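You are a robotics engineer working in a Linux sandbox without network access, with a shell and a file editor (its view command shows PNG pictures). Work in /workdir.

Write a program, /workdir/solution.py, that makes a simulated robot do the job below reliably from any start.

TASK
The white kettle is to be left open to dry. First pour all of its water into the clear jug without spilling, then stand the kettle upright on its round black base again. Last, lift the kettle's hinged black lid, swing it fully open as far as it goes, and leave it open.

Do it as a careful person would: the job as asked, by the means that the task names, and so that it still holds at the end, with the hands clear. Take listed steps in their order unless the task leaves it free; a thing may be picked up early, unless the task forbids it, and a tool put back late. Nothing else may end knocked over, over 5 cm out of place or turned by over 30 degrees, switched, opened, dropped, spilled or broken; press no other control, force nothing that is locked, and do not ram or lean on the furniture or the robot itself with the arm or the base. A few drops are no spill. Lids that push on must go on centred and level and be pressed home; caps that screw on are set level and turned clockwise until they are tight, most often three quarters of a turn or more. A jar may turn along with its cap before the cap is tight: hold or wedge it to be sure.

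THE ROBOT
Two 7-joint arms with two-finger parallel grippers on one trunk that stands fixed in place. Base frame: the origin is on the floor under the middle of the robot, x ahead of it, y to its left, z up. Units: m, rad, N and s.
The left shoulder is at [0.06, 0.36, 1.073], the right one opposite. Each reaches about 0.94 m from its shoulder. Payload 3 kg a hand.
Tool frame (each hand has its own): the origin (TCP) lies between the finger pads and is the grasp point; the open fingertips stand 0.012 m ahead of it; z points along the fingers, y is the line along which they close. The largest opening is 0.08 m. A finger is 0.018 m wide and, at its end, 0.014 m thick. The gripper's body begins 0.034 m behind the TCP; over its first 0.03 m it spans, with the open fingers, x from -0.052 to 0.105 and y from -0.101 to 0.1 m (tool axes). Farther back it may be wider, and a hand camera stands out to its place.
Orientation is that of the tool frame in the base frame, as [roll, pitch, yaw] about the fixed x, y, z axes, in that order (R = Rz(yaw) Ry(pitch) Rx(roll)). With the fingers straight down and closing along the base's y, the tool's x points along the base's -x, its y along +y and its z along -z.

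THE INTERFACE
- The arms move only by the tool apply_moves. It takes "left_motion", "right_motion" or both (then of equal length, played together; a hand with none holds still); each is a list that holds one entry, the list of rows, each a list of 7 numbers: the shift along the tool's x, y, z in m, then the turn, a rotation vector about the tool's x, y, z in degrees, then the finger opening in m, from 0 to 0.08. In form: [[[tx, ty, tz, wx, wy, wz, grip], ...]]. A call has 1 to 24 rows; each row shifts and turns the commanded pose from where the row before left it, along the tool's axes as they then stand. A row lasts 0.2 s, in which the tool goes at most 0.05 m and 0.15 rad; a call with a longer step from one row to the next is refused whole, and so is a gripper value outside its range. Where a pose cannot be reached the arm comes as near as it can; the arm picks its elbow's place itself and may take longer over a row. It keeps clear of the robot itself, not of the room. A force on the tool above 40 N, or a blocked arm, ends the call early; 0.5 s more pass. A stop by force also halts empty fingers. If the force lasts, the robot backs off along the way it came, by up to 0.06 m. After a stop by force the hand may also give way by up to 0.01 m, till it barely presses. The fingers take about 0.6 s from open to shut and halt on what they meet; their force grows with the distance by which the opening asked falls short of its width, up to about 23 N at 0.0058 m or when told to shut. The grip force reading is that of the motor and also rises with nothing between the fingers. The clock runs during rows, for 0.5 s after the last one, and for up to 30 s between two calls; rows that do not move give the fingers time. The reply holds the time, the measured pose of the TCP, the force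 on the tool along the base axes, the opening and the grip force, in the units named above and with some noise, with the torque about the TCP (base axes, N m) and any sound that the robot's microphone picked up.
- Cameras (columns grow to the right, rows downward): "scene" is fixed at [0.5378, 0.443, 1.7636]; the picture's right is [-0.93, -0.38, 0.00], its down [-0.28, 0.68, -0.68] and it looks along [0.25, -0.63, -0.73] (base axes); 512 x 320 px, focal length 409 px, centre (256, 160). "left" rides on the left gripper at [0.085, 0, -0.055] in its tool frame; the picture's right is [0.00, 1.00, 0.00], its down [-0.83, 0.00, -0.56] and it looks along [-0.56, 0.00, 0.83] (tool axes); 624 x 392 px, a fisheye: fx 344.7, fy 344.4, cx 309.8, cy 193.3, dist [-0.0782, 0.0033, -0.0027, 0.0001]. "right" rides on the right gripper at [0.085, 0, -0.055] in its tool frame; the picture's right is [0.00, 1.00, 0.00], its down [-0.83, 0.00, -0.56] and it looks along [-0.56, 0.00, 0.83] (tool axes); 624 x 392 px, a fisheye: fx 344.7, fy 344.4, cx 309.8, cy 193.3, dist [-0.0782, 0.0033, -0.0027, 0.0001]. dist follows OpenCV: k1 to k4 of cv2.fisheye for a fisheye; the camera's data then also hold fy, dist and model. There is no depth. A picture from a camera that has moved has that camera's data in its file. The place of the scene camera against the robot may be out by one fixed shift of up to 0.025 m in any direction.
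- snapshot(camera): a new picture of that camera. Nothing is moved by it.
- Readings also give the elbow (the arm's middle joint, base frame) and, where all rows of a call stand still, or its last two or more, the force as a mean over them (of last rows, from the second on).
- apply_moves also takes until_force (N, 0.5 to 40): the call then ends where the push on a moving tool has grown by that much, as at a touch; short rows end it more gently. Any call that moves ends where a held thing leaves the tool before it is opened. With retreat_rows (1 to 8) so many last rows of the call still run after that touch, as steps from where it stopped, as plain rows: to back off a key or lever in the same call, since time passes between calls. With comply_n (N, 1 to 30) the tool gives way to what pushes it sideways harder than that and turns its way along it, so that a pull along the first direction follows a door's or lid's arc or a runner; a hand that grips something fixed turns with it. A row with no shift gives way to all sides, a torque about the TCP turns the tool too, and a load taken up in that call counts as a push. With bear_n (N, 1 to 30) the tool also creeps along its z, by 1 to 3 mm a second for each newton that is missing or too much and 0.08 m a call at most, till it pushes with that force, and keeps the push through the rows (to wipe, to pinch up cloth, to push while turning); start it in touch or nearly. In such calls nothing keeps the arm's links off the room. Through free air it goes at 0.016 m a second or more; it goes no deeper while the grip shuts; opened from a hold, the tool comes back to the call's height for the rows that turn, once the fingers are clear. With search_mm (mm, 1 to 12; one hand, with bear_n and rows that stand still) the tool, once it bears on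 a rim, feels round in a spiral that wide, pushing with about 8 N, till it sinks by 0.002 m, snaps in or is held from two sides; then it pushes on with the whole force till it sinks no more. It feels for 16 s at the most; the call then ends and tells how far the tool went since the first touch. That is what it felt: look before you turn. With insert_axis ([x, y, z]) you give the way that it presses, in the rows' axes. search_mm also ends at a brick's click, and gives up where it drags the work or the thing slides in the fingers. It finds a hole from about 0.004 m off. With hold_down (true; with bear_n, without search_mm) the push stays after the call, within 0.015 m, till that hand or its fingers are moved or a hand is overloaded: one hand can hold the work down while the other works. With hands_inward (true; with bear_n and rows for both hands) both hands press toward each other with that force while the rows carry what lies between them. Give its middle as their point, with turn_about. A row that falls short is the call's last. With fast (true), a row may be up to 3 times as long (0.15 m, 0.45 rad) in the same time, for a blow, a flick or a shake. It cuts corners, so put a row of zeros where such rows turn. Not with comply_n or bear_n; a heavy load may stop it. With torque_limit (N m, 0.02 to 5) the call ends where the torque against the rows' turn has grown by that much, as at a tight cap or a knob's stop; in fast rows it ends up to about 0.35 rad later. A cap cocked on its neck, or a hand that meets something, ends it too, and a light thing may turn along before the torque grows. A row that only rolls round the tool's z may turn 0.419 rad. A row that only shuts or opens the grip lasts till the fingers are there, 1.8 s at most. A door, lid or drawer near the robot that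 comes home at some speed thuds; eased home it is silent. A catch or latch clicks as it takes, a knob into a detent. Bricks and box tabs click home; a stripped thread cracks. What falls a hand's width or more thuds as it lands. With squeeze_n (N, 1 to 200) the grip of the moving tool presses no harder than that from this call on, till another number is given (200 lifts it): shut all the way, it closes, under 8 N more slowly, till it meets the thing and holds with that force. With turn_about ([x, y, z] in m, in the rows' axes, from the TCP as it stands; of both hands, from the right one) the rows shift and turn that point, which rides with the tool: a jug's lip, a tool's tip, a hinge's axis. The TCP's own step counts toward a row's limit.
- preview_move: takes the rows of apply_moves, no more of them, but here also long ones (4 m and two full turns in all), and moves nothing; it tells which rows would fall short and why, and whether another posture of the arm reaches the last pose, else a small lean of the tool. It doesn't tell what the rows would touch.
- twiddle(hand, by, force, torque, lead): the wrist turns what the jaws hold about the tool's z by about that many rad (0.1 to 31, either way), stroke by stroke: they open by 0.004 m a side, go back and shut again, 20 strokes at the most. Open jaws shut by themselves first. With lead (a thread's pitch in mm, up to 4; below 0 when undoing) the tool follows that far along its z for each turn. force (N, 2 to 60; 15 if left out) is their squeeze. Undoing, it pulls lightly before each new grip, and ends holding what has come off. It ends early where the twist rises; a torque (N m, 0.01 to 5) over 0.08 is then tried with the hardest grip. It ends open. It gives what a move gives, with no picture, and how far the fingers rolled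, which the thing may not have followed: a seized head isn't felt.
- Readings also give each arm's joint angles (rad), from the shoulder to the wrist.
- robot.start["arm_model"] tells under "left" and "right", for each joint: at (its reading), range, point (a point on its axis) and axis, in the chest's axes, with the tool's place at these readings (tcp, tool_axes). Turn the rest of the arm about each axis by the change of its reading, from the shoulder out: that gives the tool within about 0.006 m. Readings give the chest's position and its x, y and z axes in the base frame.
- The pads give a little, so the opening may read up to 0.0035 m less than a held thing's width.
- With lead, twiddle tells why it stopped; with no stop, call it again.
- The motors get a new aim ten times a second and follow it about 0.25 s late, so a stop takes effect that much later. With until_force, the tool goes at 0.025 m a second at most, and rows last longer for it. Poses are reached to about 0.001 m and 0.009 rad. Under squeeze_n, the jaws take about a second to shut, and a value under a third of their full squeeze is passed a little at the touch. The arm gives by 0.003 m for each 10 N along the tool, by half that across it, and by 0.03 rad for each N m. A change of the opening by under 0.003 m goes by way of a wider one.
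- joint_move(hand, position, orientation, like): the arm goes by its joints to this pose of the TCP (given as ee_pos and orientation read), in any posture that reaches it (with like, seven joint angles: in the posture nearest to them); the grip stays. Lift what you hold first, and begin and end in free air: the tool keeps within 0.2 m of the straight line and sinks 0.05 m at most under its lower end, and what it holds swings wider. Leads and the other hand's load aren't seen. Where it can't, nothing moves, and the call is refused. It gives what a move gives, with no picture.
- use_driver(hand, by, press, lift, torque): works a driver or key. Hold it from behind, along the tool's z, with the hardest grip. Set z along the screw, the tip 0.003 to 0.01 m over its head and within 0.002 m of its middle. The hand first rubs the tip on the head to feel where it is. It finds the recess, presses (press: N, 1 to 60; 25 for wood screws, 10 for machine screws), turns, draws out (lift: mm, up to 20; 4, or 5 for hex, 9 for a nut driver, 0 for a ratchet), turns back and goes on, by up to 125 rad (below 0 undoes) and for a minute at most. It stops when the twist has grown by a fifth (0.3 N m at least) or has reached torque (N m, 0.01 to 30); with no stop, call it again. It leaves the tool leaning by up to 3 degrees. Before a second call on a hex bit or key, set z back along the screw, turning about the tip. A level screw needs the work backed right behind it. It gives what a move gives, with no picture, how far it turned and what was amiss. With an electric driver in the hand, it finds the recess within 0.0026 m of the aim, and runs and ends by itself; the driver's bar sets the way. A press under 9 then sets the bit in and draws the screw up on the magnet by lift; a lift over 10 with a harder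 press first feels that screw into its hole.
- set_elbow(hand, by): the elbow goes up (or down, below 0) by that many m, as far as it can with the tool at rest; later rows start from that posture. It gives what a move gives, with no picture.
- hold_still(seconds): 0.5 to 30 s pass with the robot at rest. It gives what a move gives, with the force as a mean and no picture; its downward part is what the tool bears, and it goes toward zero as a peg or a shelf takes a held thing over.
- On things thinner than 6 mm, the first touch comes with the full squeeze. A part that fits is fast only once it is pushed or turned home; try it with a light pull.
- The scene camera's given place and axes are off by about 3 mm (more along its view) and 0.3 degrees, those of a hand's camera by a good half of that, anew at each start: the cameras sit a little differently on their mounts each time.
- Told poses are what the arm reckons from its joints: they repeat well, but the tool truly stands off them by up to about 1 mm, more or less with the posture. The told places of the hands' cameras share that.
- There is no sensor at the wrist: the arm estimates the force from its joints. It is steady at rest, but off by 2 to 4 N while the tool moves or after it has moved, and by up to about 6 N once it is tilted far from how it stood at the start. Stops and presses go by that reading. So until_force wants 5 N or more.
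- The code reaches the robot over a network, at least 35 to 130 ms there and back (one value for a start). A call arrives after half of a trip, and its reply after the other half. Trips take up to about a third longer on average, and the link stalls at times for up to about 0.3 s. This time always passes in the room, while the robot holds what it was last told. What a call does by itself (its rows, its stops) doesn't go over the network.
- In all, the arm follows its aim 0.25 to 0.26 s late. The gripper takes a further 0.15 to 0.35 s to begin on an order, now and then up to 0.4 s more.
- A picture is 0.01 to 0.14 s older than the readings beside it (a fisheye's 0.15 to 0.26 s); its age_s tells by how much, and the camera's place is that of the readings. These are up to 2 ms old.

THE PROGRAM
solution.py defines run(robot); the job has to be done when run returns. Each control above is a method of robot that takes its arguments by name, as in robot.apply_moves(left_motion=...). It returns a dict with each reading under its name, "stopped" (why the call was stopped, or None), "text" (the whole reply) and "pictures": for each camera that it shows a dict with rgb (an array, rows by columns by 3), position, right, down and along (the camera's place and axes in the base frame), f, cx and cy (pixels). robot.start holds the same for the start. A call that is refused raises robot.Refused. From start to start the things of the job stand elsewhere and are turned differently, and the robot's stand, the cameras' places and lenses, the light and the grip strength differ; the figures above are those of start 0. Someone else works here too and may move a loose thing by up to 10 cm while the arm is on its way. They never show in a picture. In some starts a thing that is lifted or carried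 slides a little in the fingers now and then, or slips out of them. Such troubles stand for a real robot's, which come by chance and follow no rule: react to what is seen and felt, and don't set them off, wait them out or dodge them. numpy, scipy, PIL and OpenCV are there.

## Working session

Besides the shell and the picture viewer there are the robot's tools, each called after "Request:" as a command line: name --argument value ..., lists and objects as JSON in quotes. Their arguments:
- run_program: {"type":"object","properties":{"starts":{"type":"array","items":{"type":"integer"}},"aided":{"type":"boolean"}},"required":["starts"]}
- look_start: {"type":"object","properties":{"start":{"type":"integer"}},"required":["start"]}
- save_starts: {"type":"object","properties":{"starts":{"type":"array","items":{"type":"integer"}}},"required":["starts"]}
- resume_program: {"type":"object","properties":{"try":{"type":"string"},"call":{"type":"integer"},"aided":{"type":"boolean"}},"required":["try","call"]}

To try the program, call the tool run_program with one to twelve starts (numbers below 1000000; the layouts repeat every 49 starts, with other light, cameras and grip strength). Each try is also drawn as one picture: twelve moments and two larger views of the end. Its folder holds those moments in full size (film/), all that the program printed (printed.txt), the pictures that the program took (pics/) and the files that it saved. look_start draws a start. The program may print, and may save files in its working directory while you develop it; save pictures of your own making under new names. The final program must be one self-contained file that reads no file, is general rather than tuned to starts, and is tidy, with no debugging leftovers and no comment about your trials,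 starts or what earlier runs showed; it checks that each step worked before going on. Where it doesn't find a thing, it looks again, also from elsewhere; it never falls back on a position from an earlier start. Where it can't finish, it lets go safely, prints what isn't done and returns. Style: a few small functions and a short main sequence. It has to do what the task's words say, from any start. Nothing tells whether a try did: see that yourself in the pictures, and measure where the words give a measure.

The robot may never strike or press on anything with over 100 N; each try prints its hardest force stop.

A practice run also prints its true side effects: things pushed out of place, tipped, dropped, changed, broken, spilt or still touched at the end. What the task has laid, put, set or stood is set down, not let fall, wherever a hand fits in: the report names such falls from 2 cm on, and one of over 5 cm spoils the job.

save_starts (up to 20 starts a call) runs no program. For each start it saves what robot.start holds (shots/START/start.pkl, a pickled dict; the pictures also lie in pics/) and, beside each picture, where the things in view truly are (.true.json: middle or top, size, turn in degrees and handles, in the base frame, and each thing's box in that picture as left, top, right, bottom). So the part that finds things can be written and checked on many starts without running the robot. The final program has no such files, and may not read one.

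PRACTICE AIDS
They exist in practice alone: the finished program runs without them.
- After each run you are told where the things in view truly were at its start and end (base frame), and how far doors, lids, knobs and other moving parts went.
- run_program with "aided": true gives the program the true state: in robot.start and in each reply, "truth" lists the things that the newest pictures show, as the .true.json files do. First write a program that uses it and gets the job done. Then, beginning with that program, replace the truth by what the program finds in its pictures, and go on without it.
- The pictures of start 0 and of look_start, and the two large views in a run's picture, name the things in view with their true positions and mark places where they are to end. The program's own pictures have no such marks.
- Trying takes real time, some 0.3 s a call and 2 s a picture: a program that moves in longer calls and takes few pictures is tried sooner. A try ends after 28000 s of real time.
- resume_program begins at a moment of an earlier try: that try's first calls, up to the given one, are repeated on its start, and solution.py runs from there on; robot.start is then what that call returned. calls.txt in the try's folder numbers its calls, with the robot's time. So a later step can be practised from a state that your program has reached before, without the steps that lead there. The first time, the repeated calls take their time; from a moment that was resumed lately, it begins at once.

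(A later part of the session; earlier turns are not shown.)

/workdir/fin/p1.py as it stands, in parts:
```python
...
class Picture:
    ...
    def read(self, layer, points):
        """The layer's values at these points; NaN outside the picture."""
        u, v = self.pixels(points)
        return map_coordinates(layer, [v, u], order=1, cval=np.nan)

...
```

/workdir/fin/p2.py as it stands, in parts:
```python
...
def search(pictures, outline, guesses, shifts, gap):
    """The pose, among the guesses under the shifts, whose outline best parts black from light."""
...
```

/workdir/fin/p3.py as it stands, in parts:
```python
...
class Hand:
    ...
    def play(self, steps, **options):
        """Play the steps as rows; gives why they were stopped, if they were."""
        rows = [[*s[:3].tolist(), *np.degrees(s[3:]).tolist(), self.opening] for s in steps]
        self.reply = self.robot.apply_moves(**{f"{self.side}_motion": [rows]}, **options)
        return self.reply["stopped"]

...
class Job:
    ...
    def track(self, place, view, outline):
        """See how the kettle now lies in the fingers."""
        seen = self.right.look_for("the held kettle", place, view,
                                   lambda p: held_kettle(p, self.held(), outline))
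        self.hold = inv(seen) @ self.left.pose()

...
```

```bash
cd /workdir; cut -c1-260 runs/013_start17/log.txt | sed 's/apply_moves/mv/; s/held_kettle/held/; s/, /,/g'
```

```text
0.0 #0 kettle_anywhere K [ 0.725 -0.15   0.8  ] head 90.0 tilt 0.0 share 0.00
4.4   #1 mv right [0.6101,-0.2988,1.1114] F [1.3,2.2,2.2] w 0.0799 0.1 q [0.1,-0.1,-0.0,2.2,0.2,0.9,-0.9] 
4.4 #2 standing_kettle K [ 0.7281 -0.151   0.7962] head 90.3 tilt 0.2 ERR [0.6,1.9,-4.0,-0.1,0.3,0.3] lip [-2.5,1.6,-4.3] share 0.94
9.3   #3 mv right [0.6945,-0.3472,0.9609] F [3.9,0.5,1.8] w 0.05 0.1 q [-0.1,0.4,-0.1,2.0,1.4,1.1,-2.3] 
9.3 #4 kettle_still_there K [ 0.7289 -0.1486  0.7986] head 90.1 tilt 0.1 ERR [2.9,1.1,-1.6,-0.0,0.2,0.1] lip [-1.3,3.8,-1.9] share 0.76
13.8   #5 mv right [0.7289,-0.2734,0.9228] F [6.2,-0.1,1.7] w 0.05 0.2 q [-0.0,0.5,-0.0,1.9,1.5,1.0,-2.3] 
15.2   #6 mv right [0.7289,-0.2737,0.9229] F [6.8,-1.9,0.7] w 0.023 42.2 q [-0.0,0.5,-0.0,1.9,1.5,1.0,-2.3] 
19.9   #7 mv right [0.6604,-0.2549,0.9227] F [4.8,-2.4,5.9] w 0.023 42.0 q [0.1,0.3,0.0,2.2,2.4,0.6,-2.7] 
21.1   #8 mv right [0.6601,-0.2545,0.9221] F [3.4,-0.7,1.2] w 0.05 0.0 q [0.1,0.3,0.0,2.2,2.4,0.6,-2.7] 
23.6   #9 mv right [0.5919,-0.2972,0.962] F [3.4,-0.5,3.1] w 0.05 0.1 q [0.1,0.0,-0.0,2.5,2.3,0.6,-2.6] 
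26.8   #10 mv right [0.6702,-0.4119,1.0704] F [4.0,0.2,0.3] w 0.0799 0.0 q [-0.1,0.2,-0.2,1.9,0.7,1.2,-1.9] 
26.8 #11 standing_kettle K [ 0.73   -0.1518  0.7966] head 55.3 tilt 0.3 ERR [1.5,2.2,-3.3,-0.2,0.2,0.0] lip [-1.0,3.5,-3.7] share 0.85
31.6   #12 mv left [0.6614,0.1481,1.2194] F [0.5,-0.5,-0.2] w 0.0799 0.0 q [0.3,0.2,0.0,1.5,-0.0,1.4,0.4] 
31.6 #13 jug_near [0.826  0.1852 0.7966] ERR [-0.5,-0.9,-3.4] share 0.65
36.1   #14 joint_move left [0.5731,-0.1737,1.1434] F [2.3,0.6,0.5] w 0.0799 0.0 q [0.9,0.3,-0.0,1.9,-2.4,0.7,-2.1] 
38.2   #15 mv left [0.6001,-0.1866,0.9926] F [2.2,0.8,0.5] w 0.05 0.0 q [0.9,0.6,-0.1,1.8,-2.5,0.9,-1.8] 
38.2 #16 kettle_still_there K [ 0.7292 -0.1557  0.8027] head 55.0 tilt 0.2 ERR [-2.3,0.6,2.7,-0.1,0.1,-0.3] lip [-1.6,-1.3,2.6] share 0.98
42.7   #17 mv left [0.6816,-0.2261,0.9946] F [1.5,0.1,0.9] w 0.05 0.1 q [0.9,0.8,-0.1,1.4,-2.5,0.7,-1.9] 
44.4   #18 mv left [0.6816,-0.2259,0.9948] F [1.9,0.6,0.6] w 0.0243 42.3 q [0.9,0.8,-0.1,1.4,-2.5,0.7,-1.9] 
48.0   #19 mv left [0.6823,-0.2256,1.0339] F [2.6,1.2,-11.4] w 0.024 42.3 q [0.9,0.8,-0.1,1.4,-2.5,0.6,-2.0] 
49.5   #20 hold_still left [0.6823,-0.2256,1.0337] F [3.1,1.1,-11.6] w 0.024 42.6 q [0.9,0.8,-0.1,1.4,-2.5,0.6,-2.0] 
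49.5 #21 held K [ 0.726  -0.1608  0.8332] head 55.6 tilt 3.1 ERR [-0.8,2.4,-2.4,-0.2,0.8,-0.2] lip [-1.2,3.2,-3.6] hold [0.9,1.2,-1.6,-0.5,2.9,0.3] share 0.73
52.9   #22 mv left [0.6829,-0.225,1.1231] F [3.4,2.2,-11.6] w 0.024 42.1 q [0.8,0.7,-0.0,1.3,-2.3,0.4,-1.9] 
52.9 #23 held K [ 0.6971 -0.1989  0.9085] head 54.5 tilt 17.1 ERR [5.2,1.3,-0.5,-0.6,-0.2,-0.4] lip [-0.1,5.1,-1.5] hold [3.5,1.9,-2.1,-0.5,2.1,-0.3] share 0.89
57.7   #24 mv left [0.6831,-0.1558,1.2617] F [3.3,1.2,-10.6] w 0.024 42.1 q [0.8,0.4,-0.1,1.4,-1.9,0.5,-2.3] 
60.8   #25 mv left [0.7359,-0.0721,1.2699] F [2.5,-1.0,-10.5] w 0.024 41.9 q [0.7,0.4,-0.1,1.4,-1.9,0.4,-2.1] 
64.0   #26 mv left [0.7899,0.0226,1.2752] F [3.0,0.7,-10.4] w 0.024 42.1 q [0.5,0.4,-0.2,1.4,-1.8,0.2,-2.0] 
67.3   #27 mv right [0.576,-0.1154,1.152] F [3.7,-1.2,0.3] w 0.0799 0.0 q [0.2,-0.2,0.2,2.4,0.9,0.4,-1.1] 
67.3 #28 jug_near [0.824  0.1892 0.7966] ERR [-2.5,3.1,-3.4] share 0.72
67.3 #29 held K [ 0.7662 -0.0473  1.0711] head 75.3 tilt 44.7 ERR [2.7,4.4,-2.2,0.6,0.6,-0.3] lip [-1.4,1.7,-5.4] hold [3.7,0.5,-2.5,0.5,2.1,-0.2] share 0.67
71.3   #30 mv left [0.7992,0.0787,1.1951] F [2.7,-1.4,-10.2] w 0.024 42.0 q [0.4,0.4,-0.1,1.5,-2.4,0.2,-1.2] 
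72.8   #31 hold_still left [0.7989,0.079,1.1948] F [2.1,-1.1,-10.5] w 0.024 41.7 q [0.4,0.4,-0.1,1.5,-2.3,0.2,-1.2] 
72.8 #32 held K [ 0.7648 -0.0404  1.0179] head 75.7 tilt 59.9 ERR [1.7,5.0,-2.4,0.9,0.7,-0.2] lip [-1.7,-0.3,-5.6] hold [3.2,0.6,-1.7,0.9,1.8,-0.0] share 0.87
72.8 #32 water_level 0.018 share 0.00
72.8 #32 jug_near [0.824  0.1882 0.7966] ERR [-2.5,2.1,-3.4] share 0.59
75.5   #33 mv left [0.8045,0.1041,1.1977] F [3.2,-0.9,-11.3] w 0.024 42.1 q [0.3,0.4,-0.0,1.5,-2.4,0.2,-0.9] 
77.1   #34 hold_still left [0.8053,0.1042,1.1984] F [3.2,-0.5,-10.6] w 0.024 42.1 q [0.3,0.4,-0.0,1.5,-2.4,0.2,-1.0] 
77.1 #35 held K [ 0.7664 -0.0419  1.045 ] head 76.2 tilt 69.6 ERR [3.4,3.0,-0.5,0.5,0.2,-0.6] lip [-0.3,0.9,-4.1] hold [3.4,0.6,-0.8,0.8,1.2,-0.1] share 0.75
77.1 #35 water_level 0.018 share 0.00
77.1 #35 jug_near [0.825  0.1912 0.7966] ERR [-1.5,5.1,-3.4] share 0.61
81.3   #36 mv left [0.8096,0.1222,1.1983] F [2.7,-0.8,-11.0] w 0.024 42.3 q [0.2,0.4,0.1,1.4,-2.6,0.1,-0.7] 
82.9   #37 hold_still left [0.8096,0.1221,1.1981] F [2.9,-0.6,-11.2] w 0.024 42.0 q [0.2,0.4,0.1,1.4,-2.6,0.1,-0.7] 
82.9 #38 held K [ 0.7678 -0.0405  1.064 ] head 76.4 tilt 76.5 ERR [3.2,3.4,-0.5,0.3,0.4,-0.1] lip [-2.3,0.6,-4.7] hold [3.5,0.3,-0.1,0.4,0.9,0.2] share 0.74
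82.9 #38 water_level 0.018 share 0.00
82.9 #38 jug_near [0.826  0.1882 0.7966] ERR [-0.5,2.1,-3.4] share 0.60
87.8   #39 mv left [0.8136,0.1399,1.198] F [2.2,-0.2,-10.5] w 0.024 41.8 q [0.1,0.4,0.2,1.4,-2.7,0.1,-0.5] 
89.3   #40 hold_still left [0.8135,0.1399,1.198] F [2.3,-0.1,-10.4] w 0.024 41.7 q [0.1,0.4,0.2,1.4,-2.7,0.1,-0.5] 
89.3 #41 held K [ 0.7667 -0.037   1.0862] head 75.7 tilt 83.8 ERR [3.7,3.3,0.4,0.5,0.3,-0.2] lip [-1.1,0.8,-4.9] hold [3.6,-0.2,0.5,0.8,0.6,0.1] share 0.74
89.3 #41 water_level 0.023 share 0.00
89.3 #41 jug_near [0.826  0.1902 0.7966] ERR [-0.5,4.1,-3.4] share 0.58
93.5   #42 mv left [0.8174,0.1595,1.195] F [3.1,-0.3,-10.0] w 0.024 41.5 q [-0.2,0.4,0.5,1.4,-2.7,0.1,-0.5] 
95.0   #43 hold_still left [0.8174,0.1595,1.195] F [3.1,-0.3,-9.6] w 0.024 42.1 q [-0.2,0.4,0.5,1.4,-2.7,0.1,-0.5] 
95.0 #44 held K [ 0.7688 -0.0287  1.1062] head 76.5 tilt 90.7 ERR [4.3,2.4,1.2,-0.1,0.1,0.0] lip [-2.4,1.6,-4.5] hold [3.6,0.8,1.2,0.2,0.6,0.6] share 0.72
95.0 #44 water_level 0.035 share 0.00
95.0 #44 jug_near [0.826  0.1902 0.7966] ERR [-0.5,4.1,-3.4] share 0.51
99.2   #45 mv left [0.8242,0.1786,1.1961] F [2.6,0.3,-7.3] w 0.024 42.0 q [-0.5,0.6,0.9,1.4,-2.7,0.1,-0.6] 
100.8   #46 hold_still left [0.8241,0.1782,1.1961] F [3.2,0.7,-7.2] w 0.024 41.9 q [-0.5,0.6,0.9,1.4,-2.7,0.1,-0.6] 
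100.8 #47 held K [ 0.7719 -0.0192  1.1338] head 76.0 tilt 98.4 ERR [3.4,3.0,1.2,-0.2,0.5,0.1] lip [-3.7,0.8,-5.2] hold [3.9,0.8,1.6,0.0,0.6,0.7] share 0.78
100.8 #47 water_level 0.045 share 0.00
100.8 #47 jug_near [0.828  0.1902 0.7966] ERR [1.5,4.1,-3.4] share 0.48
104.5   #48 mv left [0.8287,0.1983,1.1935] F [2.8,-0.3,-8.9] w 0.024 42.2 q [-0.7,0.7,1.1,1.5,-2.7,0.2,-0.7] 
106.0   #49 hold_still left [0.8287,0.1984,1.1936] F [3.3,0.3,-8.8] w 0.024 42.2 q [-0.7,0.7,1.1,1.5,-2.7,0.2,-0.7] 
106.0 #50 held K [ 0.7756 -0.004   1.1535] head 75.9 tilt 104.6 ERR [3.0,3.3,2.1,0.1,0.5,0.4] lip [-3.4,0.9,-5.2] hold [3.7,0.5,2.0,0.2,0.5,0.6] share 0.73
106.0 #50 water_level 0.046 share 0.00
106.0 #50 jug_near [0.827  0.1892 0.7966] ERR [0.5,3.1,-3.4] share 0.48
110.3   #51 mv left [0.8337,0.2165,1.1885] F [3.1,0.0,-7.7] w 0.0254 42.2 q [-0.8,0.8,1.2,1.5,-2.7,0.1,-0.7] 
111.8   #52 hold_still left [0.8332,0.217,1.1889] F [1.6,0.4,-8.0] w 0.0254 42.3 q [-0.8,0.8,1.2,1.5,-2.7,0.1,-0.7] 
111.8 #53 held K [0.7776 0.0135 1.1616] head 75.2 tilt 107.7 ERR [4.2,3.2,1.7,-0.3,0.3,0.8] lip [-5.4,1.0,-5.5] hold [2.4,-0.1,2.0,1.2,-4.0,0.5] share 0.79
111.8 #53 water_level 0.044 share 0.00
111.8 #53 jug_near [0.827  0.1902 0.7966] ERR [0.5,4.1,-3.4] share 0.48
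114.8   #54 mv left [0.8335,0.216,1.188] F [2.2,-0.6,-8.6] w 0.0254 41.9 q [-0.8,0.8,1.2,1.5,-2.6,0.2,-0.7] 
118.3   #55 hold_still left [0.8335,0.2161,1.1881] F [2.4,-0.2,-8.8] w 0.0254 42.2 q [-0.8,0.8,1.2,1.5,-2.6,0.2,-0.7] 
118.3 #56 held K [0.7809 0.0107 1.1764] head 76.1 tilt 111.9 ERR [3.8,3.0,1.8,-0.1,0.3,0.4] lip [-3.8,0.5,-5.0] hold [2.1,-0.2,2.3,1.2,-4.1,0.4] share 0.84
118.3 #56 water_level 0.044 share 0.00
118.3 #56 jug_near [0.827  0.1902 0.7966] ERR [0.5,4.1,-3.4] share 0.49
122.0   #57 mv right [0.6706,-0.4134,1.0711] F [4.9,0.7,-0.3] w 0.0799 0.0 q [-0.1,0.2,-0.2,1.8,0.7,1.2,-1.9] 
123.2   #59 mv left [0.8321,0.2172,1.187] F [3.8,0.1,-8.7] w 0.0254 42.4 q [-0.8,0.8,1.2,1.5,-2.7,0.2,-0.7] 
124.4   #60 mv left [0.8333,0.2161,1.1873] F [4.2,1.4,-8.4] w 0.0254 42.6 q [-0.8,0.8,1.2,1.5,-2.7,0.2,-0.7] 
126.2   #61 mv left [0.8276,0.1976,1.1922] F [2.2,-0.2,-9.0] w 0.0267 42.3 q [-0.7,0.7,1.1,1.5,-2.6,0.2,-0.7] 
127.9   #62 mv left [0.8234,0.1776,1.1946] F [3.1,-1.2,-7.4] w 0.0267 41.8 q [-0.6,0.7,1.1,1.5,-2.6,0.2,-0.8] 
129.7   #63 mv left [0.8181,0.158,1.194] F [2.8,-1.3,-7.4] w 0.0267 41.5 q [-0.6,0.6,1.0,1.5,-2.6,0.2,-0.9] 
131.4   #64 mv left [0.813,0.1387,1.1957] F [3.7,0.3,-8.7] w 0.0267 41.8 q [-0.5,0.6,0.9,1.5,-2.5,0.3,-1.0] 
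133.2   #65 mv left [0.8085,0.1185,1.197] F [2.9,-1.0,-8.3] w 0.0267 42.3 q [-0.4,0.5,0.9,1.5,-2.4,0.3,-1.1] 
135.2   #66 mv left [0.8033,0.1019,1.1958] F [2.2,0.5,-8.5] w 0.0265 41.9 q [-0.4,0.5,0.8,1.6,-2.4,0.4,-1.2] 
137.3   #67 mv left [0.798,0.0765,1.1917] F [2.5,1.1,-8.1] w 0.0246 41.9 q [-0.3,0.5,0.8,1.6,-2.4,0.4,-1.4] 
140.6   #68 mv left [0.7875,0.0205,1.2705] F [3.8,-0.8,-9.2] w 0.024 42.1 q [-0.2,0.5,0.7,1.5,-2.1,0.5,-1.9] 
143.8   #69 mv left [0.7328,-0.0728,1.2666] F [2.2,-0.2,-9.7] w 0.0238 41.9 q [-0.0,0.5,0.8,1.5,-2.1,0.6,-2.1] 
147.8   #70 mv left [0.6811,-0.1552,1.2562] F [3.0,0.6,-7.9] w 0.0235 42.2 q [0.1,0.5,0.8,1.5,-2.1,0.7,-2.3] 
152.2   #71 mv left [0.6831,-0.2289,1.119] F [2.8,0.4,-9.5] w 0.0235 41.8 q [0.3,0.8,0.7,1.4,-2.6,0.7,-2.4] 
152.2 #72 base_near [ 0.7283 -0.1493  0.7959] share 0.95
152.2 #73 held K [ 0.7182 -0.17    0.9127] head 60.2 tilt 6.4 ERR [2.6,1.9,-3.0,-0.6,0.6,-0.4] lip [-1.0,5.4,-4.2] hold [3.3,-0.7,-2.9,0.4,2.0,3.6] share 0.94
155.2   #74 mv left [0.6796,-0.2258,1.0437] F [4.1,0.9,-8.1] w 0.0235 41.7 q [0.3,0.8,0.6,1.4,-2.7,0.8,-2.3] 
155.2 #75 held K [ 0.7278 -0.1513  0.848 ] head 57.3 tilt 0.5 ERR [0.0,1.5,-2.5,-0.3,0.2,0.1] lip [-1.9,2.1,-2.7] hold [-0.6,-2.3,-1.9,0.5,1.8,3.7] share 0.70
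157.3   #76 mv left [0.68,-0.2223,1.0183] F [2.5,-0.3,-6.9] w 0.0235 42.0 q [0.3,0.9,0.6,1.4,-2.8,0.8,-2.3] 
157.3 #77 held K [ 0.7272 -0.1499  0.8219] head 57.1 tilt 0.5 ERR [-1.5,1.0,-2.5,-0.6,1.0,0.1] lip [-1.7,3.7,-3.8] hold [0.3,-2.4,-1.2,0.4,2.2,4.0] share 0.74
159.2   #78 mv left [0.6803,-0.2231,1.0039] F [1.9,-0.4,-7.5] w 0.0235 41.7 q [0.3,0.9,0.6,1.4,-2.8,0.8,-2.2] 
159.2 #79 held K [ 0.7287 -0.149   0.8084] head 57.0 tilt 0.0 ERR [-1.3,1.3,-2.6,-0.6,1.0,0.2] lip [-1.8,4.1,-3.9] hold [0.7,-2.1,-1.0,0.4,2.4,3.9] share 0.70
160.9   #80 mv left [0.6798,-0.2226,1.0043] F [1.7,-0.3,-8.1] w 0.0235 41.3 q [0.3,0.9,0.6,1.4,-2.8,0.8,-2.2] 
164.4   #81 mv left [0.6797,-0.2235,0.9946] F [2.4,-0.3,-3.2] w 0.0235 42.0 q [0.4,0.9,0.6,1.4,-2.8,0.8,-2.2] STOP stopped in row 15 (left hand): the force on the tool changed by as much as was asked; the commanded pose now lies on the row's
164.4 #82 held K [ 0.7288 -0.1491  0.7987] head 56.9 tilt 0.2 ERR [-1.1,2.1,-2.7,-0.4,0.9,0.1] lip [-1.9,4.1,-3.9] hold [1.1,-1.8,-1.6,0.4,2.4,3.7] share 0.70
166.5   #83 mv left [0.6797,-0.2236,0.9949] F [3.0,-0.6,0.0] w 0.0497 0.0 q [0.4,0.9,0.6,1.4,-2.8,0.8,-2.2] 
169.1   #84 mv left [0.5996,-0.1824,0.9949] F [3.2,-0.9,1.1] w 0.0497 0.0 q [0.3,0.6,0.6,1.9,-2.8,1.0,-2.1] 
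171.2   #85 mv left [0.5996,-0.182,1.1447] F [3.2,-0.5,0.4] w 0.0497 0.0 q [0.2,0.4,0.7,1.8,-2.6,0.7,-2.3] 
175.9   #86 joint_move left [0.4039,0.0707,1.368] F [0.4,-0.6,-0.1] w 0.0497 0.0 q [0.5,-0.2,0.2,1.5,0.0,1.8,0.7] 
175.9 #87 standing_kettle K [ 0.7295 -0.1473  0.7959] head 56.9 tilt 0.5 ERR [1.1,2.5,-4.2,-0.2,0.6,-0.3] lip [-0.7,4.2,-5.0] share 0.87
175.9 #88 base_near [ 0.7284 -0.1491  0.7959] share 1.00
180.8   #89 mv right [0.724,-0.1532,1.1208] F [1.7,0.0,0.2] w 0.05 0.0 q [0.3,0.3,-0.1,1.6,0.2,1.1,-0.8] 
180.8 #90 kettle_still_there K [ 0.7294 -0.1484  0.7973] head 56.8 tilt 0.5 ERR [0.1,2.1,-2.8,-0.2,0.6,-0.4] lip [-0.7,3.0,-3.6] share 0.75
185.3   #91 mv right [0.7366,-0.1349,1.0357] F [2.8,-0.2,3.4] w 0.05 0.2 q [0.3,0.4,-0.0,1.6,0.2,0.9,-0.8] 
188.1   #92 mv right [0.7377,-0.1344,1.0369] F [2.9,0.6,9.2] w 0.0235 7.6 q [0.3,0.4,-0.0,1.6,0.2,0.9,-0.8] 
192.0   #93 mv right [0.717,-0.1633,1.0768] F [5.6,3.0,2.1] w 0.0235 7.7 q [0.1,0.2,0.1,1.9,0.8,0.6,-1.4] 
196.0   #94 mv right [0.6851,-0.2117,1.0901] F [4.6,-0.8,7.5] w 0.0235 8.0 q [-0.1,0.1,0.2,2.1,1.6,0.8,-2.1] 
198.6   #95 mv right [0.6855,-0.2125,1.0915] F [5.5,-0.7,1.6] w 0.0505 0.1 q [-0.1,0.1,0.2,2.1,1.6,0.8,-2.1] 
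201.1   #96 mv right [0.6393,-0.2811,1.1218] F [4.8,-1.5,1.2] w 0.0505 0.1 q [-0.1,-0.1,0.1,2.3,1.5,0.9,-2.1] 
202.7   #97 hold_still left [0.404,0.0707,1.368] F [1.5,-0.6,-0.8] w 0.0497 0.1 q [0.5,-0.2,0.2,1.5,0.0,1.8,0.7] 
205.6   #98 mv right [0.5401,-0.2421,1.1488] F [2.1,0.2,1.6] w 0.0799 0.0 q [-0.3,-0.5,0.5,2.5,0.6,0.7,-0.6] 
205.6 #99 standing_kettle K [ 0.7264 -0.1491  0.7977] head 57.6 tilt 0.4 ERR [0.7,2.3,-1.9,-0.2,-0.0,0.1] lip [-2.4,2.2,-1.9] share 0.95
205.6 #99 lid_angle 82.0 share 0.00
```

View /workdir/runs/013_start17/film.png

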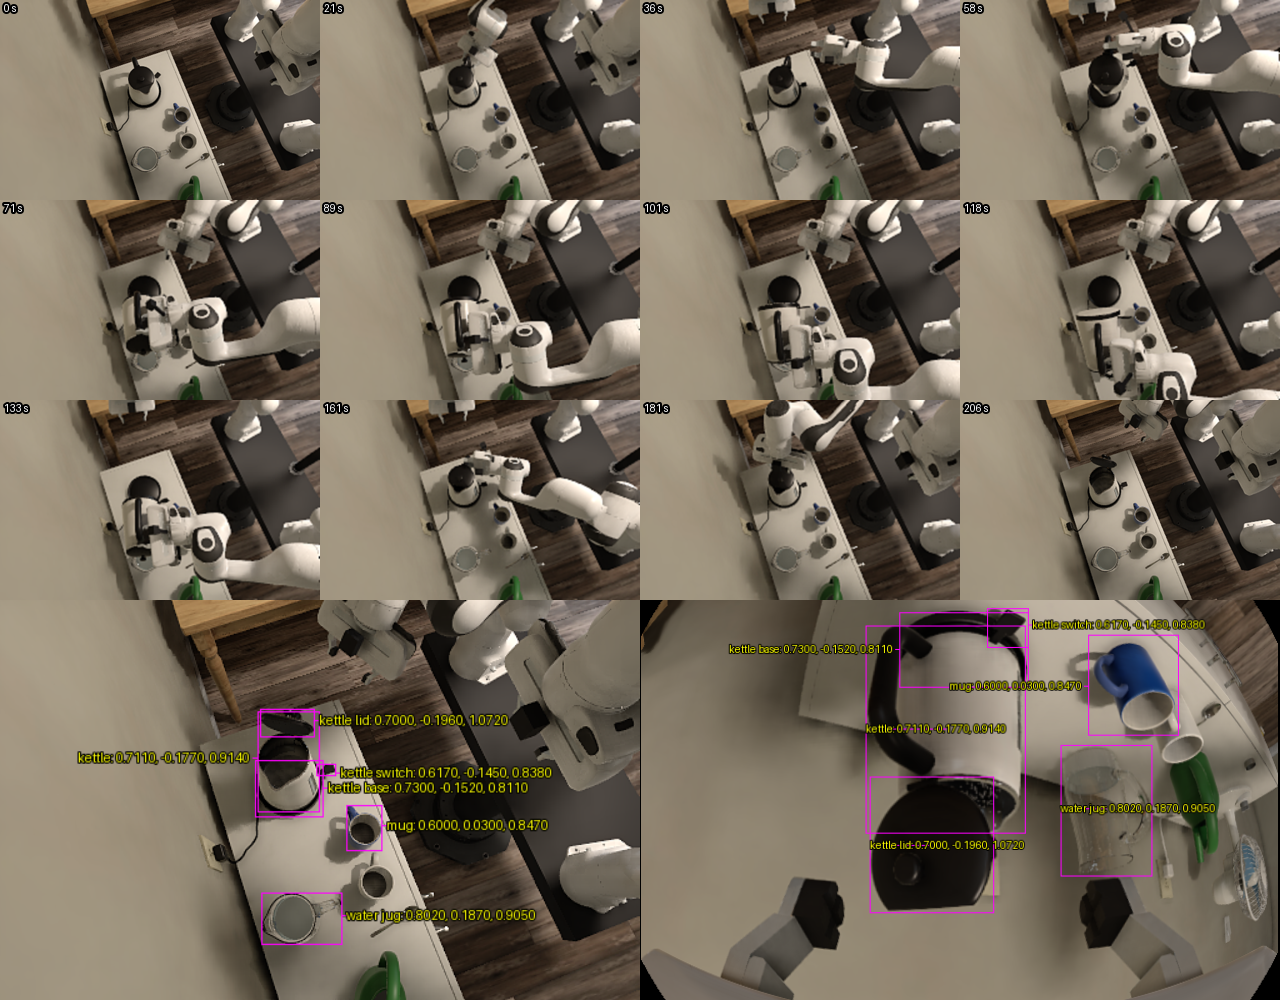

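```bash
cd /workdir && cat > sm.py <<'EOF'
import sys,glob,re,os,numpy as np
for d in sorted(glob.glob('runs/'+sys.argv[1]+'*'),key=lambda s:(s[:8],int(s.split('start')[1].split('_')[0]))):
    if not os.path.exists(d+'/log.txt'): print(d,'no log'); continue
    L=open(d+'/log.txt').read().splitlines(); sh={}; lip=0; hold=np.zeros(6); none=[]; lv=[]; w=[]; ff=0; stops=[]; je=0; lid=[]; q=[]
    for l in L:
        t=l.split(); n=t[2]
        m=re.search(r'share ([\d.]+)',l)
        if m and n not in('kettle_anywhere','water_level','lid_angle'): sh[n]=min(sh.get(n,9),float(m[1]))
        if 'NONE' in l: none.append(t[1]+n+m[1])
        m=re.search(r'lip (\[.*?\])',l)
        if m: lip=max(lip,np.linalg.norm(eval(m[1])))
        m=re.search(r'hold (\[.*?\])',l)
        if m: h=np.array(eval(m[1])); hold=np.where(abs(h)>abs(hold),h,hold)
        if n=='jug_near' and 'ERR' in l: je=max(je,np.linalg.norm(eval(re.search(r'ERR (\[.*?\])',l)[1])))
        if n=='water_level': lv.append(int(round(1e3*float(t[3]))))
        if n=='lid_angle': lid.append(float(t[3]))
        m=re.search(r'left .* w ([\d.]+) ([\d.]+) q (\[.*?\])',l)
        if m and float(m[1])<0.04: w.append(float(m[1])); ff=max(ff,float(m[2])); q.append(eval(m[3]))
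        if 'STOP' in l: stops.append(t[1])
    print(d[5:],'t',L[-1].split()[0],'F%d'%ff,'w %.1f-%.1f'%(1e3*min(w,default=0),1e3*max(w,default=0)),'lip%.0f jug%.0f'%(lip,je),'hold',np.round(hold).astype(int).tolist(),'sh',' '.join('%s%.2f'%(k[0],v) for k,v in sh.items()),'lv',lv[:1]+lv[3:6]+lv[-2:],'lid',lid,'stop',stops,*none)
EOF
python sm.py 013
```

```text
013_start17 t 205.6 F42 w 23.5-26.7 lip8 jug6 hold [4, -2, -3, 1, -4, 4] sh s0.85 k0.75 j0.48 h0.67 b0.95 lv [18, 23, 35, 45, 44, 44] lid [82.0] stop ['#81']
```

Request:
run_program --starts '[18,19,20,21,22,23,24,25,26,27,28,29]' --aided true

```text
start 18: the program ran to its end; ended at 208 s after 97 calls; force stops 0; side effects: none; picture: runs/014_start18/film.png
truly, at the start (base frame, m): kettle middle [0.73, -0.134, 0.914], turned -90.0 degrees; water jug middle [0.779, 0.233, 0.905], turned 70.0 degrees; kettle lid middle [0.731, -0.106, 1.015], turned to -0.0 degrees (shut 0.0, open 82.0)
truly, at the end (base frame, m): kettle middle [0.713, -0.128, 0.914], turned -124.0 degrees; water jug middle [0.779, 0.233, 0.905], turned 70.0 degrees; kettle lid middle [0.702, -0.147, 1.072], turned to 82.0 degrees (shut 0.0, open 82.0); kettle switch middle [0.62, -0.095, 0.838], turned to 0.0 degrees (shut 0.0, open 14.0); kettle base middle [0.73, -0.102, 0.811], turned -90.0 degrees; mug middle [0.6, 0.08, 0.847], turned -80.0 degrees
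truly, parts that move: kettle lid turns from 0 (shut) to 82 (open) degrees: -0 at the start, -0 to 82 on the way, 82 at the end; kettle switch turns from 0 (shut) to 14 (open) degrees: 0 at the start, 0 to 0 on the way, 0 at the end
The water is in the jug, and the kettle stands open on its base.

start 19: the program ran to its end; ended at 199 s after 98 calls; force stops 0; side effects: none; picture: runs/014_start19/film.png
truly, at the start (base frame, m): kettle middle [0.73, -0.183, 0.914], turned -90.0 degrees; water jug middle [0.811, 0.123, 0.905], turned 102.0 degrees; kettle lid middle [0.731, -0.155, 1.015], turned to -0.0 degrees (shut 0.0, open 82.0)
truly, at the end (base frame, m): kettle middle [0.714, -0.177, 0.914], turned -123.0 degrees; water jug middle [0.811, 0.123, 0.905], turned 102.0 degrees; kettle lid middle [0.703, -0.196, 1.072], turned to 82.0 degrees (shut 0.0, open 82.0); kettle switch middle [0.62, -0.144, 0.838], turned to 0.0 degrees (shut 0.0, open 14.0); kettle base middle [0.73, -0.152, 0.811], turned -90.0 degrees; mug middle [0.6, 0.03, 0.847], turned -80.0 degrees
truly, parts that move: kettle lid turns from 0 (shut) to 82 (open) degrees: -0 at the start, -0 to 82 on the way, 82 at the end; kettle switch turns from 0 (shut) to 14 (open) degrees: 0 at the start, 0 to 0 on the way, 0 at the end
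The water is in the jug, and the kettle stands open on its base.

start 20: the program ran to its end; ended at 207 s after 97 calls; force stops 0; side effects: none; picture: runs/014_start20/film.png
truly, at the start (base frame, m): kettle middle [0.73, -0.184, 0.914], turned -90.0 degrees; water jug middle [0.774, 0.13, 0.905], turned -175.0 degrees; kettle lid middle [0.73, -0.156, 1.015], turned to -0.0 degrees (shut 0.0, open 82.0)
truly, at the end (base frame, m): kettle middle [0.713, -0.178, 0.914], turned -123.0 degrees; water jug middle [0.774, 0.13, 0.905], turned -175.0 degrees; kettle lid middle [0.702, -0.197, 1.072], turned to 82.0 degrees (shut 0.0, open 82.0); kettle switch middle [0.619, -0.146, 0.838], turned to 0.0 degrees (shut 0.0, open 14.0); kettle base middle [0.73, -0.152, 0.811], turned -90.0 degrees; mug middle [0.6, 0.03, 0.847], turned -80.0 degrees
truly, parts that move: kettle lid turns from 0 (shut) to 82 (open) degrees: -0 at the start, -0 to 82 on the way, 82 at the end; kettle switch turns from 0 (shut) to 14 (open) degrees: 0 at the start, 0 to 0 on the way, 0 at the end
The water is in the jug, and the kettle stands open on its base.

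start 21: the program ran to its end; ended at 209 s after 100 calls; force stops 0; side effects: none; picture: runs/014_start21/film.png
truly, at the start (base frame, m): kettle middle [0.73, -0.134, 0.914], turned -90.0 degrees; water jug middle [0.813, 0.244, 0.905], turned -156.0 degrees; kettle lid middle [0.731, -0.106, 1.015], turned to -0.0 degrees (shut 0.0, open 82.0)
truly, at the end (base frame, m): kettle middle [0.715, -0.128, 0.914], turned -123.0 degrees; water jug middle [0.813, 0.244, 0.905], turned -156.0 degrees; kettle lid middle [0.704, -0.147, 1.072], turned to 81.9 degrees (shut 0.0, open 82.0); kettle switch middle [0.621, -0.096, 0.838], turned to 0.0 degrees (shut 0.0, open 14.0); kettle base middle [0.73, -0.103, 0.811], turned -90.0 degrees; mug middle [0.6, 0.08, 0.847], turned -80.0 degrees
truly, parts that move: kettle lid turns from 0 (shut) to 82 (open) degrees: -0 at the start, -0 to 82 on the way, 81.9 at the end; kettle switch turns from 0 (shut) to 14 (open) degrees: 0 at the start, 0 to 0 on the way, 0 at the end
The water is in the jug, and the kettle stands open on its base.

start 22: the program ran to its end; ended at 201 s after 98 calls; force stops 0; side effects: none; picture: runs/014_start22/film.png
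truly, at the start (base frame, m): kettle middle [0.78, -0.134, 0.914], turned -90.0 degrees; water jug middle [0.815, 0.162, 0.905], turned -104.0 degrees; kettle lid middle [0.781, -0.106, 1.015], turned to -0.0 degrees (shut 0.0, open 82.0)
truly, at the end (base frame, m): kettle middle [0.765, -0.127, 0.914], turned -124.0 degrees; water jug middle [0.815, 0.162, 0.905], turned -104.0 degrees; kettle lid middle [0.753, -0.146, 1.072], turned to 82.0 degrees (shut 0.0, open 82.0); kettle switch middle [0.672, -0.093, 0.838], turned to 0.0 degrees (shut 0.0, open 14.0); kettle base middle [0.78, -0.102, 0.811], turned -90.0 degrees; mug middle [0.65, 0.08, 0.847], turned -80.0 degrees
truly, parts that move: kettle lid turns from 0 (shut) to 82 (open) degrees: -0 at the start, -0 to 82 on the way, 82 at the end; kettle switch turns from 0 (shut) to 14 (open) degrees: 0 at the start, 0 to 0 on the way, 0 at the end
The water is in the jug, and the kettle stands open on its base.

start 23: the program ran to its end; ended at 208 s after 99 calls; force stops 0; side effects: none; picture: runs/014_start23/film.png
truly, at the start (base frame, m): kettle middle [0.73, -0.183, 0.914], turned -90.0 degrees; water jug middle [0.808, 0.187, 0.905], turned 177.0 degrees; kettle lid middle [0.731, -0.155, 1.015], turned to -0.0 degrees (shut 0.0, open 82.0)
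truly, at the end (base frame, m): kettle middle [0.717, -0.18, 0.914], turned -123.0 degrees; water jug middle [0.808, 0.187, 0.905], turned 177.0 degrees; kettle lid middle [0.705, -0.198, 1.072], turned to 82.0 degrees (shut 0.0, open 82.0); kettle switch middle [0.623, -0.147, 0.838], turned to 0.0 degrees (shut 0.0, open 14.0); kettle base middle [0.73, -0.152, 0.811], turned -90.0 degrees; mug middle [0.6, 0.03, 0.847], turned -80.0 degrees
truly, parts that move: kettle lid turns from 0 (shut) to 82 (open) degrees: -0 at the start, -0 to 82 on the way, 82 at the end; kettle switch turns from 0 (shut) to 14 (open) degrees: 0 at the start, 0 to 0 on the way, 0 at the end
The water is in the jug, and the kettle stands open on its base.

start 24: the program ran to its end; ended at 101 s after 48 calls; force stops 0; side effects: kettle tipped; kettle on the floor; spilled 243 ml or g; kettle was dropped, not set down; something was spilt; picture: runs/014_start24/film.png
truly, at the start (base frame, m): kettle middle [0.78, -0.133, 0.914], turned -90.0 degrees; water jug middle [0.851, 0.132, 0.905], turned -1.0 degrees; kettle lid middle [0.781, -0.105, 1.015], turned to -0.0 degrees (shut 0.0, open 82.0)
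truly, at the end (base frame, m): kettle middle [-0.158, 0.714, 0.075], turned -89.0 degrees; water jug middle [0.851, 0.132, 0.905], turned -1.0 degrees; kettle base top [0.78, -0.102, 0.817], turned 180.0 degrees; kettle lid middle [-0.253, 0.754, 0.055], turned to -0.0 degrees (shut 0.0, open 82.0); kettle base middle [0.78, -0.102, 0.811], turned -90.0 degrees
truly, parts that move: kettle lid turns from 0 (shut) to 82 (open) degrees: -0 at the start, -0 to -0 on the way, -0 at the end; kettle switch turns from 0 (shut) to 14 (open) degrees: 0 at the start, 0 to 0 on the way, -0 at the end
Trouble: the kettle has slipped out
Trouble: the standing kettle is not to be seen
Trouble: the standing kettle is not to be seen
Trouble: the standing kettle is not to be seen
Not done: pouring the water into the jug, standing the kettle on its base, opening the lid

start 25: the program ran to its end; ended at 202 s after 97 calls; force stops 0; side effects: none; picture: runs/014_start25/film.png
truly, at the start (base frame, m): kettle middle [0.78, -0.234, 0.914], turned -90.0 degrees; water jug middle [0.847, 0.105, 0.905], turned -61.0 degrees; kettle lid middle [0.78, -0.206, 1.015], turned to -0.0 degrees (shut 0.0, open 82.0)
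truly, at the end (base frame, m): kettle middle [0.765, -0.224, 0.914], turned -122.0 degrees; water jug middle [0.847, 0.105, 0.905], turned -61.0 degrees; kettle lid middle [0.753, -0.243, 1.072], turned to 82.0 degrees (shut 0.0, open 82.0); kettle switch middle [0.67, -0.193, 0.838], turned to 0.0 degrees (shut 0.0, open 14.0); kettle base middle [0.78, -0.202, 0.811], turned -90.0 degrees; mug middle [0.65, -0.02, 0.847], turned -80.0 degrees
truly, parts that move: kettle lid turns from 0 (shut) to 82 (open) degrees: -0 at the start, -0 to 82 on the way, 82 at the end; kettle switch turns from 0 (shut) to 14 (open) degrees: 0 at the start, 0 to 0 on the way, 0 at the end
The water is in the jug, and the kettle stands open on its base.

start 26: the program ran to its end; ended at 199 s after 97 calls; force stops 0; side effects: none; picture: runs/014_start26/film.png
truly, at the start (base frame, m): kettle middle [0.73, -0.184, 0.914], turned -90.0 degrees; water jug middle [0.812, 0.129, 0.905], turned 150.0 degrees; kettle lid middle [0.73, -0.156, 1.015], turned to -0.0 degrees (shut 0.0, open 82.0)
truly, at the end (base frame, m): kettle middle [0.712, -0.177, 0.914], turned -124.0 degrees; water jug middle [0.812, 0.129, 0.905], turned 150.0 degrees; kettle lid middle [0.7, -0.195, 1.072], turned to 82.0 degrees (shut 0.0, open 82.0); kettle switch middle [0.618, -0.142, 0.838], turned to 0.0 degrees (shut 0.0, open 14.0); kettle base middle [0.73, -0.152, 0.811], turned -90.0 degrees; mug middle [0.6, 0.03, 0.847], turned -80.0 degrees
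truly, parts that move: kettle lid turns from 0 (shut) to 82 (open) degrees: -0 at the start, -0 to 82 on the way, 82 at the end; kettle switch turns from 0 (shut) to 14 (open) degrees: 0 at the start, 0 to 0 on the way, 0 at the end
The water is in the jug, and the kettle stands open on its base.

start 27: the program ran to its end; ended at 214 s after 101 calls; force stops 0; side effects: none; picture: runs/014_start27/film.png
truly, at the start (base frame, m): kettle middle [0.73, -0.184, 0.914], turned -90.0 degrees; water jug middle [0.816, 0.176, 0.905], turned -53.0 degrees; kettle lid middle [0.73, -0.156, 1.015], turned to -0.0 degrees (shut 0.0, open 82.0)
truly, at the end (base frame, m): kettle middle [0.716, -0.18, 0.914], turned -122.0 degrees; water jug middle [0.816, 0.176, 0.905], turned -53.0 degrees; kettle lid middle [0.705, -0.199, 1.072], turned to 82.0 degrees (shut 0.0, open 82.0); kettle switch middle [0.622, -0.149, 0.838], turned to 0.0 degrees (shut 0.0, open 14.0); kettle base middle [0.73, -0.152, 0.811], turned -90.0 degrees; mug middle [0.6, 0.03, 0.847], turned -80.0 degrees
truly, parts that move: kettle lid turns from 0 (shut) to 82 (open) degrees: -0 at the start, -0 to 82 on the way, 82 at the end; kettle switch turns from 0 (shut) to 14 (open) degrees: 0 at the start, 0 to 0 on the way, 0 at the end
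The water is in the jug, and the kettle stands open on its base.

start 28: the program ran to its end; ended at 200 s after 98 calls; force stops 0; side effects: none; picture: runs/014_start28/film.png
truly, at the start (base frame, m): kettle middle [0.73, -0.183, 0.914], turned -90.0 degrees; water jug middle [0.805, 0.145, 0.905], turned 78.0 degrees; kettle lid middle [0.731, -0.155, 1.015], turned to -0.0 degrees (shut 0.0, open 82.0)
truly, at the end (base frame, m): kettle middle [0.713, -0.178, 0.914], turned -123.0 degrees; water jug middle [0.805, 0.145, 0.905], turned 78.0 degrees; kettle lid middle [0.701, -0.197, 1.072], turned to 82.0 degrees (shut 0.0, open 82.0); kettle switch middle [0.619, -0.146, 0.838], turned to 0.0 degrees (shut 0.0, open 14.0); kettle base middle [0.73, -0.152, 0.811], turned -90.0 degrees; mug middle [0.6, 0.03, 0.847], turned -80.0 degrees
truly, parts that move: kettle lid turns from 0 (shut) to 82 (open) degrees: -0 at the start, -0 to 82 on the way, 82 at the end; kettle switch turns from 0 (shut) to 14 (open) degrees: 0 at the start, 0 to 0 on the way, 0 at the end
The water is in the jug, and the kettle stands open on its base.

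start 29: the program ran to its end; ended at 205 s after 97 calls; force stops 0; side effects: none; picture: runs/014_start29/film.png
truly, at the start (base frame, m): kettle middle [0.78, -0.233, 0.914], turned -90.0 degrees; water jug middle [0.839, 0.122, 0.905], turned -52.0 degrees; kettle lid middle [0.781, -0.205, 1.015], turned to -0.0 degrees (shut 0.0, open 82.0)
truly, at the end (base frame, m): kettle middle [0.763, -0.227, 0.914], turned -123.0 degrees; water jug middle [0.839, 0.122, 0.905], turned -52.0 degrees; kettle lid middle [0.751, -0.246, 1.072], turned to 82.0 degrees (shut 0.0, open 82.0); kettle switch middle [0.669, -0.195, 0.838], turned to 0.0 degrees (shut 0.0, open 14.0); kettle base middle [0.78, -0.202, 0.811], turned -90.0 degrees; mug middle [0.65, -0.02, 0.847], turned -80.0 degrees
truly, parts that move: kettle lid turns from 0 (shut) to 82 (open) degrees: -0 at the start, -0 to 82 on the way, 82 at the end; kettle switch turns from 0 (shut) to 14 (open) degrees: 0 at the start, 0 to 0 on the way, 0 at the end
The water is in the jug, and the kettle stands open on its base.
```

```bash
cd /workdir; python sm.py 014; cut -c1-330 runs/014_start24/log.txt | sed 's/apply_moves/mv/; s/held_kettle/held/; s/, /,/g' | sed -n '11,32p'
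```

```text
014_start18 t 207.9 F38 w 23.8-24.1 lip5 jug8 hold [4, -4, -2, 2, 2, 1] sh s0.85 k0.72 j0.54 h0.63 b0.95 lv [18, 23, 38, 46, 45, 45] lid [81.0] stop ['#79']
014_start19 t 198.8 F36 w 23.8-25.4 lip7 jug7 hold [-2, 3, -3, -4, -5, 5] sh s0.85 k0.73 j0.55 h0.65 b0.95 lv [17, 20, 36, 43, 43, 43] lid [82.0] stop ['#80']
014_start20 t 207.3 F26 w 23.8-30.0 lip6 jug9 hold [8, -6, -4, 2, 13, 4] sh s0.86 k0.73 j0.44 h0.68 b0.94 lv [17, 17, 30, 45, 44, 44] lid [85.0] stop ['#79']
014_start21 t 209.2 F31 w 23.6-27.7 lip8 jug8 hold [10, -3, -6, 2, 10, 8] sh s0.85 k0.69 j0.45 h0.69 b0.94 lv [17, 21, 33, 45, 43, 43] lid [85.0] stop ['#82']
014_start22 t 200.9 F26 w 23.8-28.3 lip5 jug3 hold [-5, 2, -3, 4, -10, 4] sh s0.87 k0.73 j0.57 h0.69 b0.95 lv [16, 16, 34, 44, 44, 44] lid [82.0] stop ['#80']
014_start23 t 208.0 F34 w 23.8-24.0 lip7 jug8 hold [-3, -4, -3, 2, 2, 2] sh s0.86 k0.72 j0.50 h0.66 b0.98 lv [17, 22, 35, 45, 44, 44] lid [80.0] stop ['#81']
014_start24 t 101.2 F25 w 3.6-25.1 lip7 jug4 hold [-1, 4, -1, -1, 5, -2] sh s0.21 k0.74 j0.64 h0.79 lv [] lid [] stop [] #29standing_kettle0.26 #31standing_kettle0.26 #33standing_kettle0.21 #36standing_kettle0.31 #38standing_kettle0.28 #40standing_kettle0.21 #43standing_kettle0.28 #45standing_kettle0.26 #47standing_kettle0.25
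014_start25 t 202.1 F35 w 23.8-26.5 lip6 jug6 hold [-3, -5, -4, 3, -4, 4] sh s0.85 k0.76 j0.52 h0.69 b0.95 lv [17, 17, 36, 46, 44, 44] lid [82.0] stop ['#79']
014_start26 t 199.0 F36 w 23.8-24.0 lip7 jug11 hold [3, -3, 3, 1, 2, -2] sh s0.85 k0.71 j0.50 h0.70 b0.95 lv [16, 21, 33, 44, 43, 42] lid [85.0] stop ['#79']
014_start27 t 214.1 F23 w 24.0-31.4 lip6 jug6 hold [-3, -6, -4, 4, -14, 3] sh s0.86 k0.73 j0.53 h0.67 b0.94 lv [17, 17, 32, 45, 44, 44] lid [83.0] stop ['#83']
014_start28 t 200.0 F35 w 23.7-25.8 lip4 jug7 hold [-4, -2, 3, 2, -6, -1] sh s0.87 k0.71 j0.45 h0.70 b0.95 lv [17, 24, 36, 40, 44, 44] lid [81.0] stop ['#80']
014_start29 t 204.9 F44 w 23.8-24.4 lip6 jug7 hold [3, 1, -2, 1, 3, -1] sh s0.85 k0.74 j0.46 h0.67 b0.95 lv [16, 23, 35, 44, 43, 43] lid [81.0] stop ['#79']
27.6   #10 mv right [0.7241,-0.3662,1.074] F [2.3,-2.9,-0.5] w 0.0799 0.1 q [-0.2,0.3,0.1,1.7,0.6,1.2,-1.8] 
27.6 #11 standing_kettle K [ 0.7857 -0.1064  0.7976] head 55.8 tilt 0.3 ERR [3.3,-3.6,-2.0,-0.4,-0.4,-0.7] lip [3.5,-0.2,-1.4] share 0.89
32.5   #12 mv left [0.714,0.1947,1.22] F [-2.4,-2.1,-1.9] w 0.0799 0.1 q [0.2,0.3,0.1,1.2,-0.1,1.5,0.3] 
32.5 #13 jug_near [0.8287 0.1306 0.7976] ERR [2.2,-1.9,-2.4] share 0.64
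37.1   #14 joint_move left [0.6271,-0.1308,1.1428] F [-7.4,-5.5,2.1] w 0.0799 0.0 q [0.9,0.3,-0.1,1.8,-2.6,0.6,-1.9] 
39.2   #15 mv left [0.6557,-0.142,0.9929] F [-8.3,-4.9,2.3] w 0.0502 0.1 q [0.8,0.6,-0.1,1.8,-2.7,0.8,-1.8] 
39.2 #16 kettle_still_there K [ 0.789  -0.1071  0.8004] head 55.9 tilt 0.3 ERR [4.5,-6.8,0.9,-0.3,-0.5,-0.6] lip [6.7,-1.3,1.5] share 0.93
43.8   #17 mv left [0.738,-0.1803,0.9934] F [-9.3,-3.6,2.3] w 0.0502 0.0 q [0.8,0.9,-0.1,1.3,-2.6,0.6,-1.8] 
45.0   #18 mv left [0.7379,-0.1803,0.9933] F [-9.2,-3.7,2.0] w 0.0241 25.3 q [0.8,0.9,-0.1,1.3,-2.6,0.6,-1.8] 
48.5   #19 mv left [0.7397,-0.1808,1.0327] F [-9.7,-5.5,-10.6] w 0.0244 25.1 q [0.8,0.8,-0.1,1.3,-2.6,0.5,-1.9] 
50.1   #20 hold_still left [0.7385,-0.1811,1.033] F [-7.5,-5.2,-10.7] w 0.0244 25.6 q [0.8,0.8,-0.1,1.3,-2.6,0.5,-1.9] 
50.1 #21 held K [ 0.7814 -0.1164  0.8347] head 55.7 tilt 2.7 ERR [1.0,-4.7,-0.5,-0.7,-0.4,-0.8] lip [2.6,-2.1,-0.0] hold [-1.0,1.4,0.0,-0.4,2.9,-0.1] share 0.79
53.6   #22 mv left [0.7393,-0.1795,1.1218] F [-6.0,-4.0,-9.7] w 0.0251 25.3 q [0.7,0.7,-0.1,1.2,-2.4,0.3,-1.8] 
53.6 #23 held K [ 0.7489 -0.1677  0.908 ] head 54.3 tilt 20.4 ERR [5.5,-1.8,-0.5,-0.2,-1.1,-0.7] lip [2.7,0.4,0.2] hold [0.9,3.9,-0.9,-1.3,5.2,-2.4] share 0.94
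58.4   #24 mv left [0.7424,-0.1097,1.2603] F [-6.7,-5.9,-10.1] w 0.0036 24.9 q [0.7,0.5,-0.2,1.3,-1.9,0.4,-2.4] 
60.2   #25 mv left [0.7419,-0.11,1.2591] F [-6.3,-3.6,-10.3] w 0.0521 4.8 q [0.7,0.5,-0.2,1.3,-1.9,0.4,-2.4] 
62.8   #26 mv left [0.6544,-0.0908,1.2663] F [-7.0,-5.9,-8.9] w 0.0521 6.0 q [0.8,0.2,-0.2,1.7,-2.0,0.5,-2.3] 
64.9   #27 mv left [0.6556,-0.0904,1.4162] F [-6.7,-3.3,-10.9] w 0.0521 5.7 q [0.8,0.2,-0.1,1.5,-1.5,0.4,-2.9] 
70.1   #28 joint_move left [0.4543,0.1722,1.3752] F [1.5,-0.8,-1.7] w 0.0502 0.0 q [0.3,-0.3,0.1,1.6,0.0,1.8,0.4] 
70.1 #29 standing_kettle NONE share 0.26
73.4   #30 mv right [0.7716,-0.4176,1.0891] F [0.9,-1.4,0.5] w 0.0799 0.0 q [-0.3,0.6,0.1,1.2,0.6,1.5,-1.9] 
73.4 #31 standing_kettle NONE share 0.26
```

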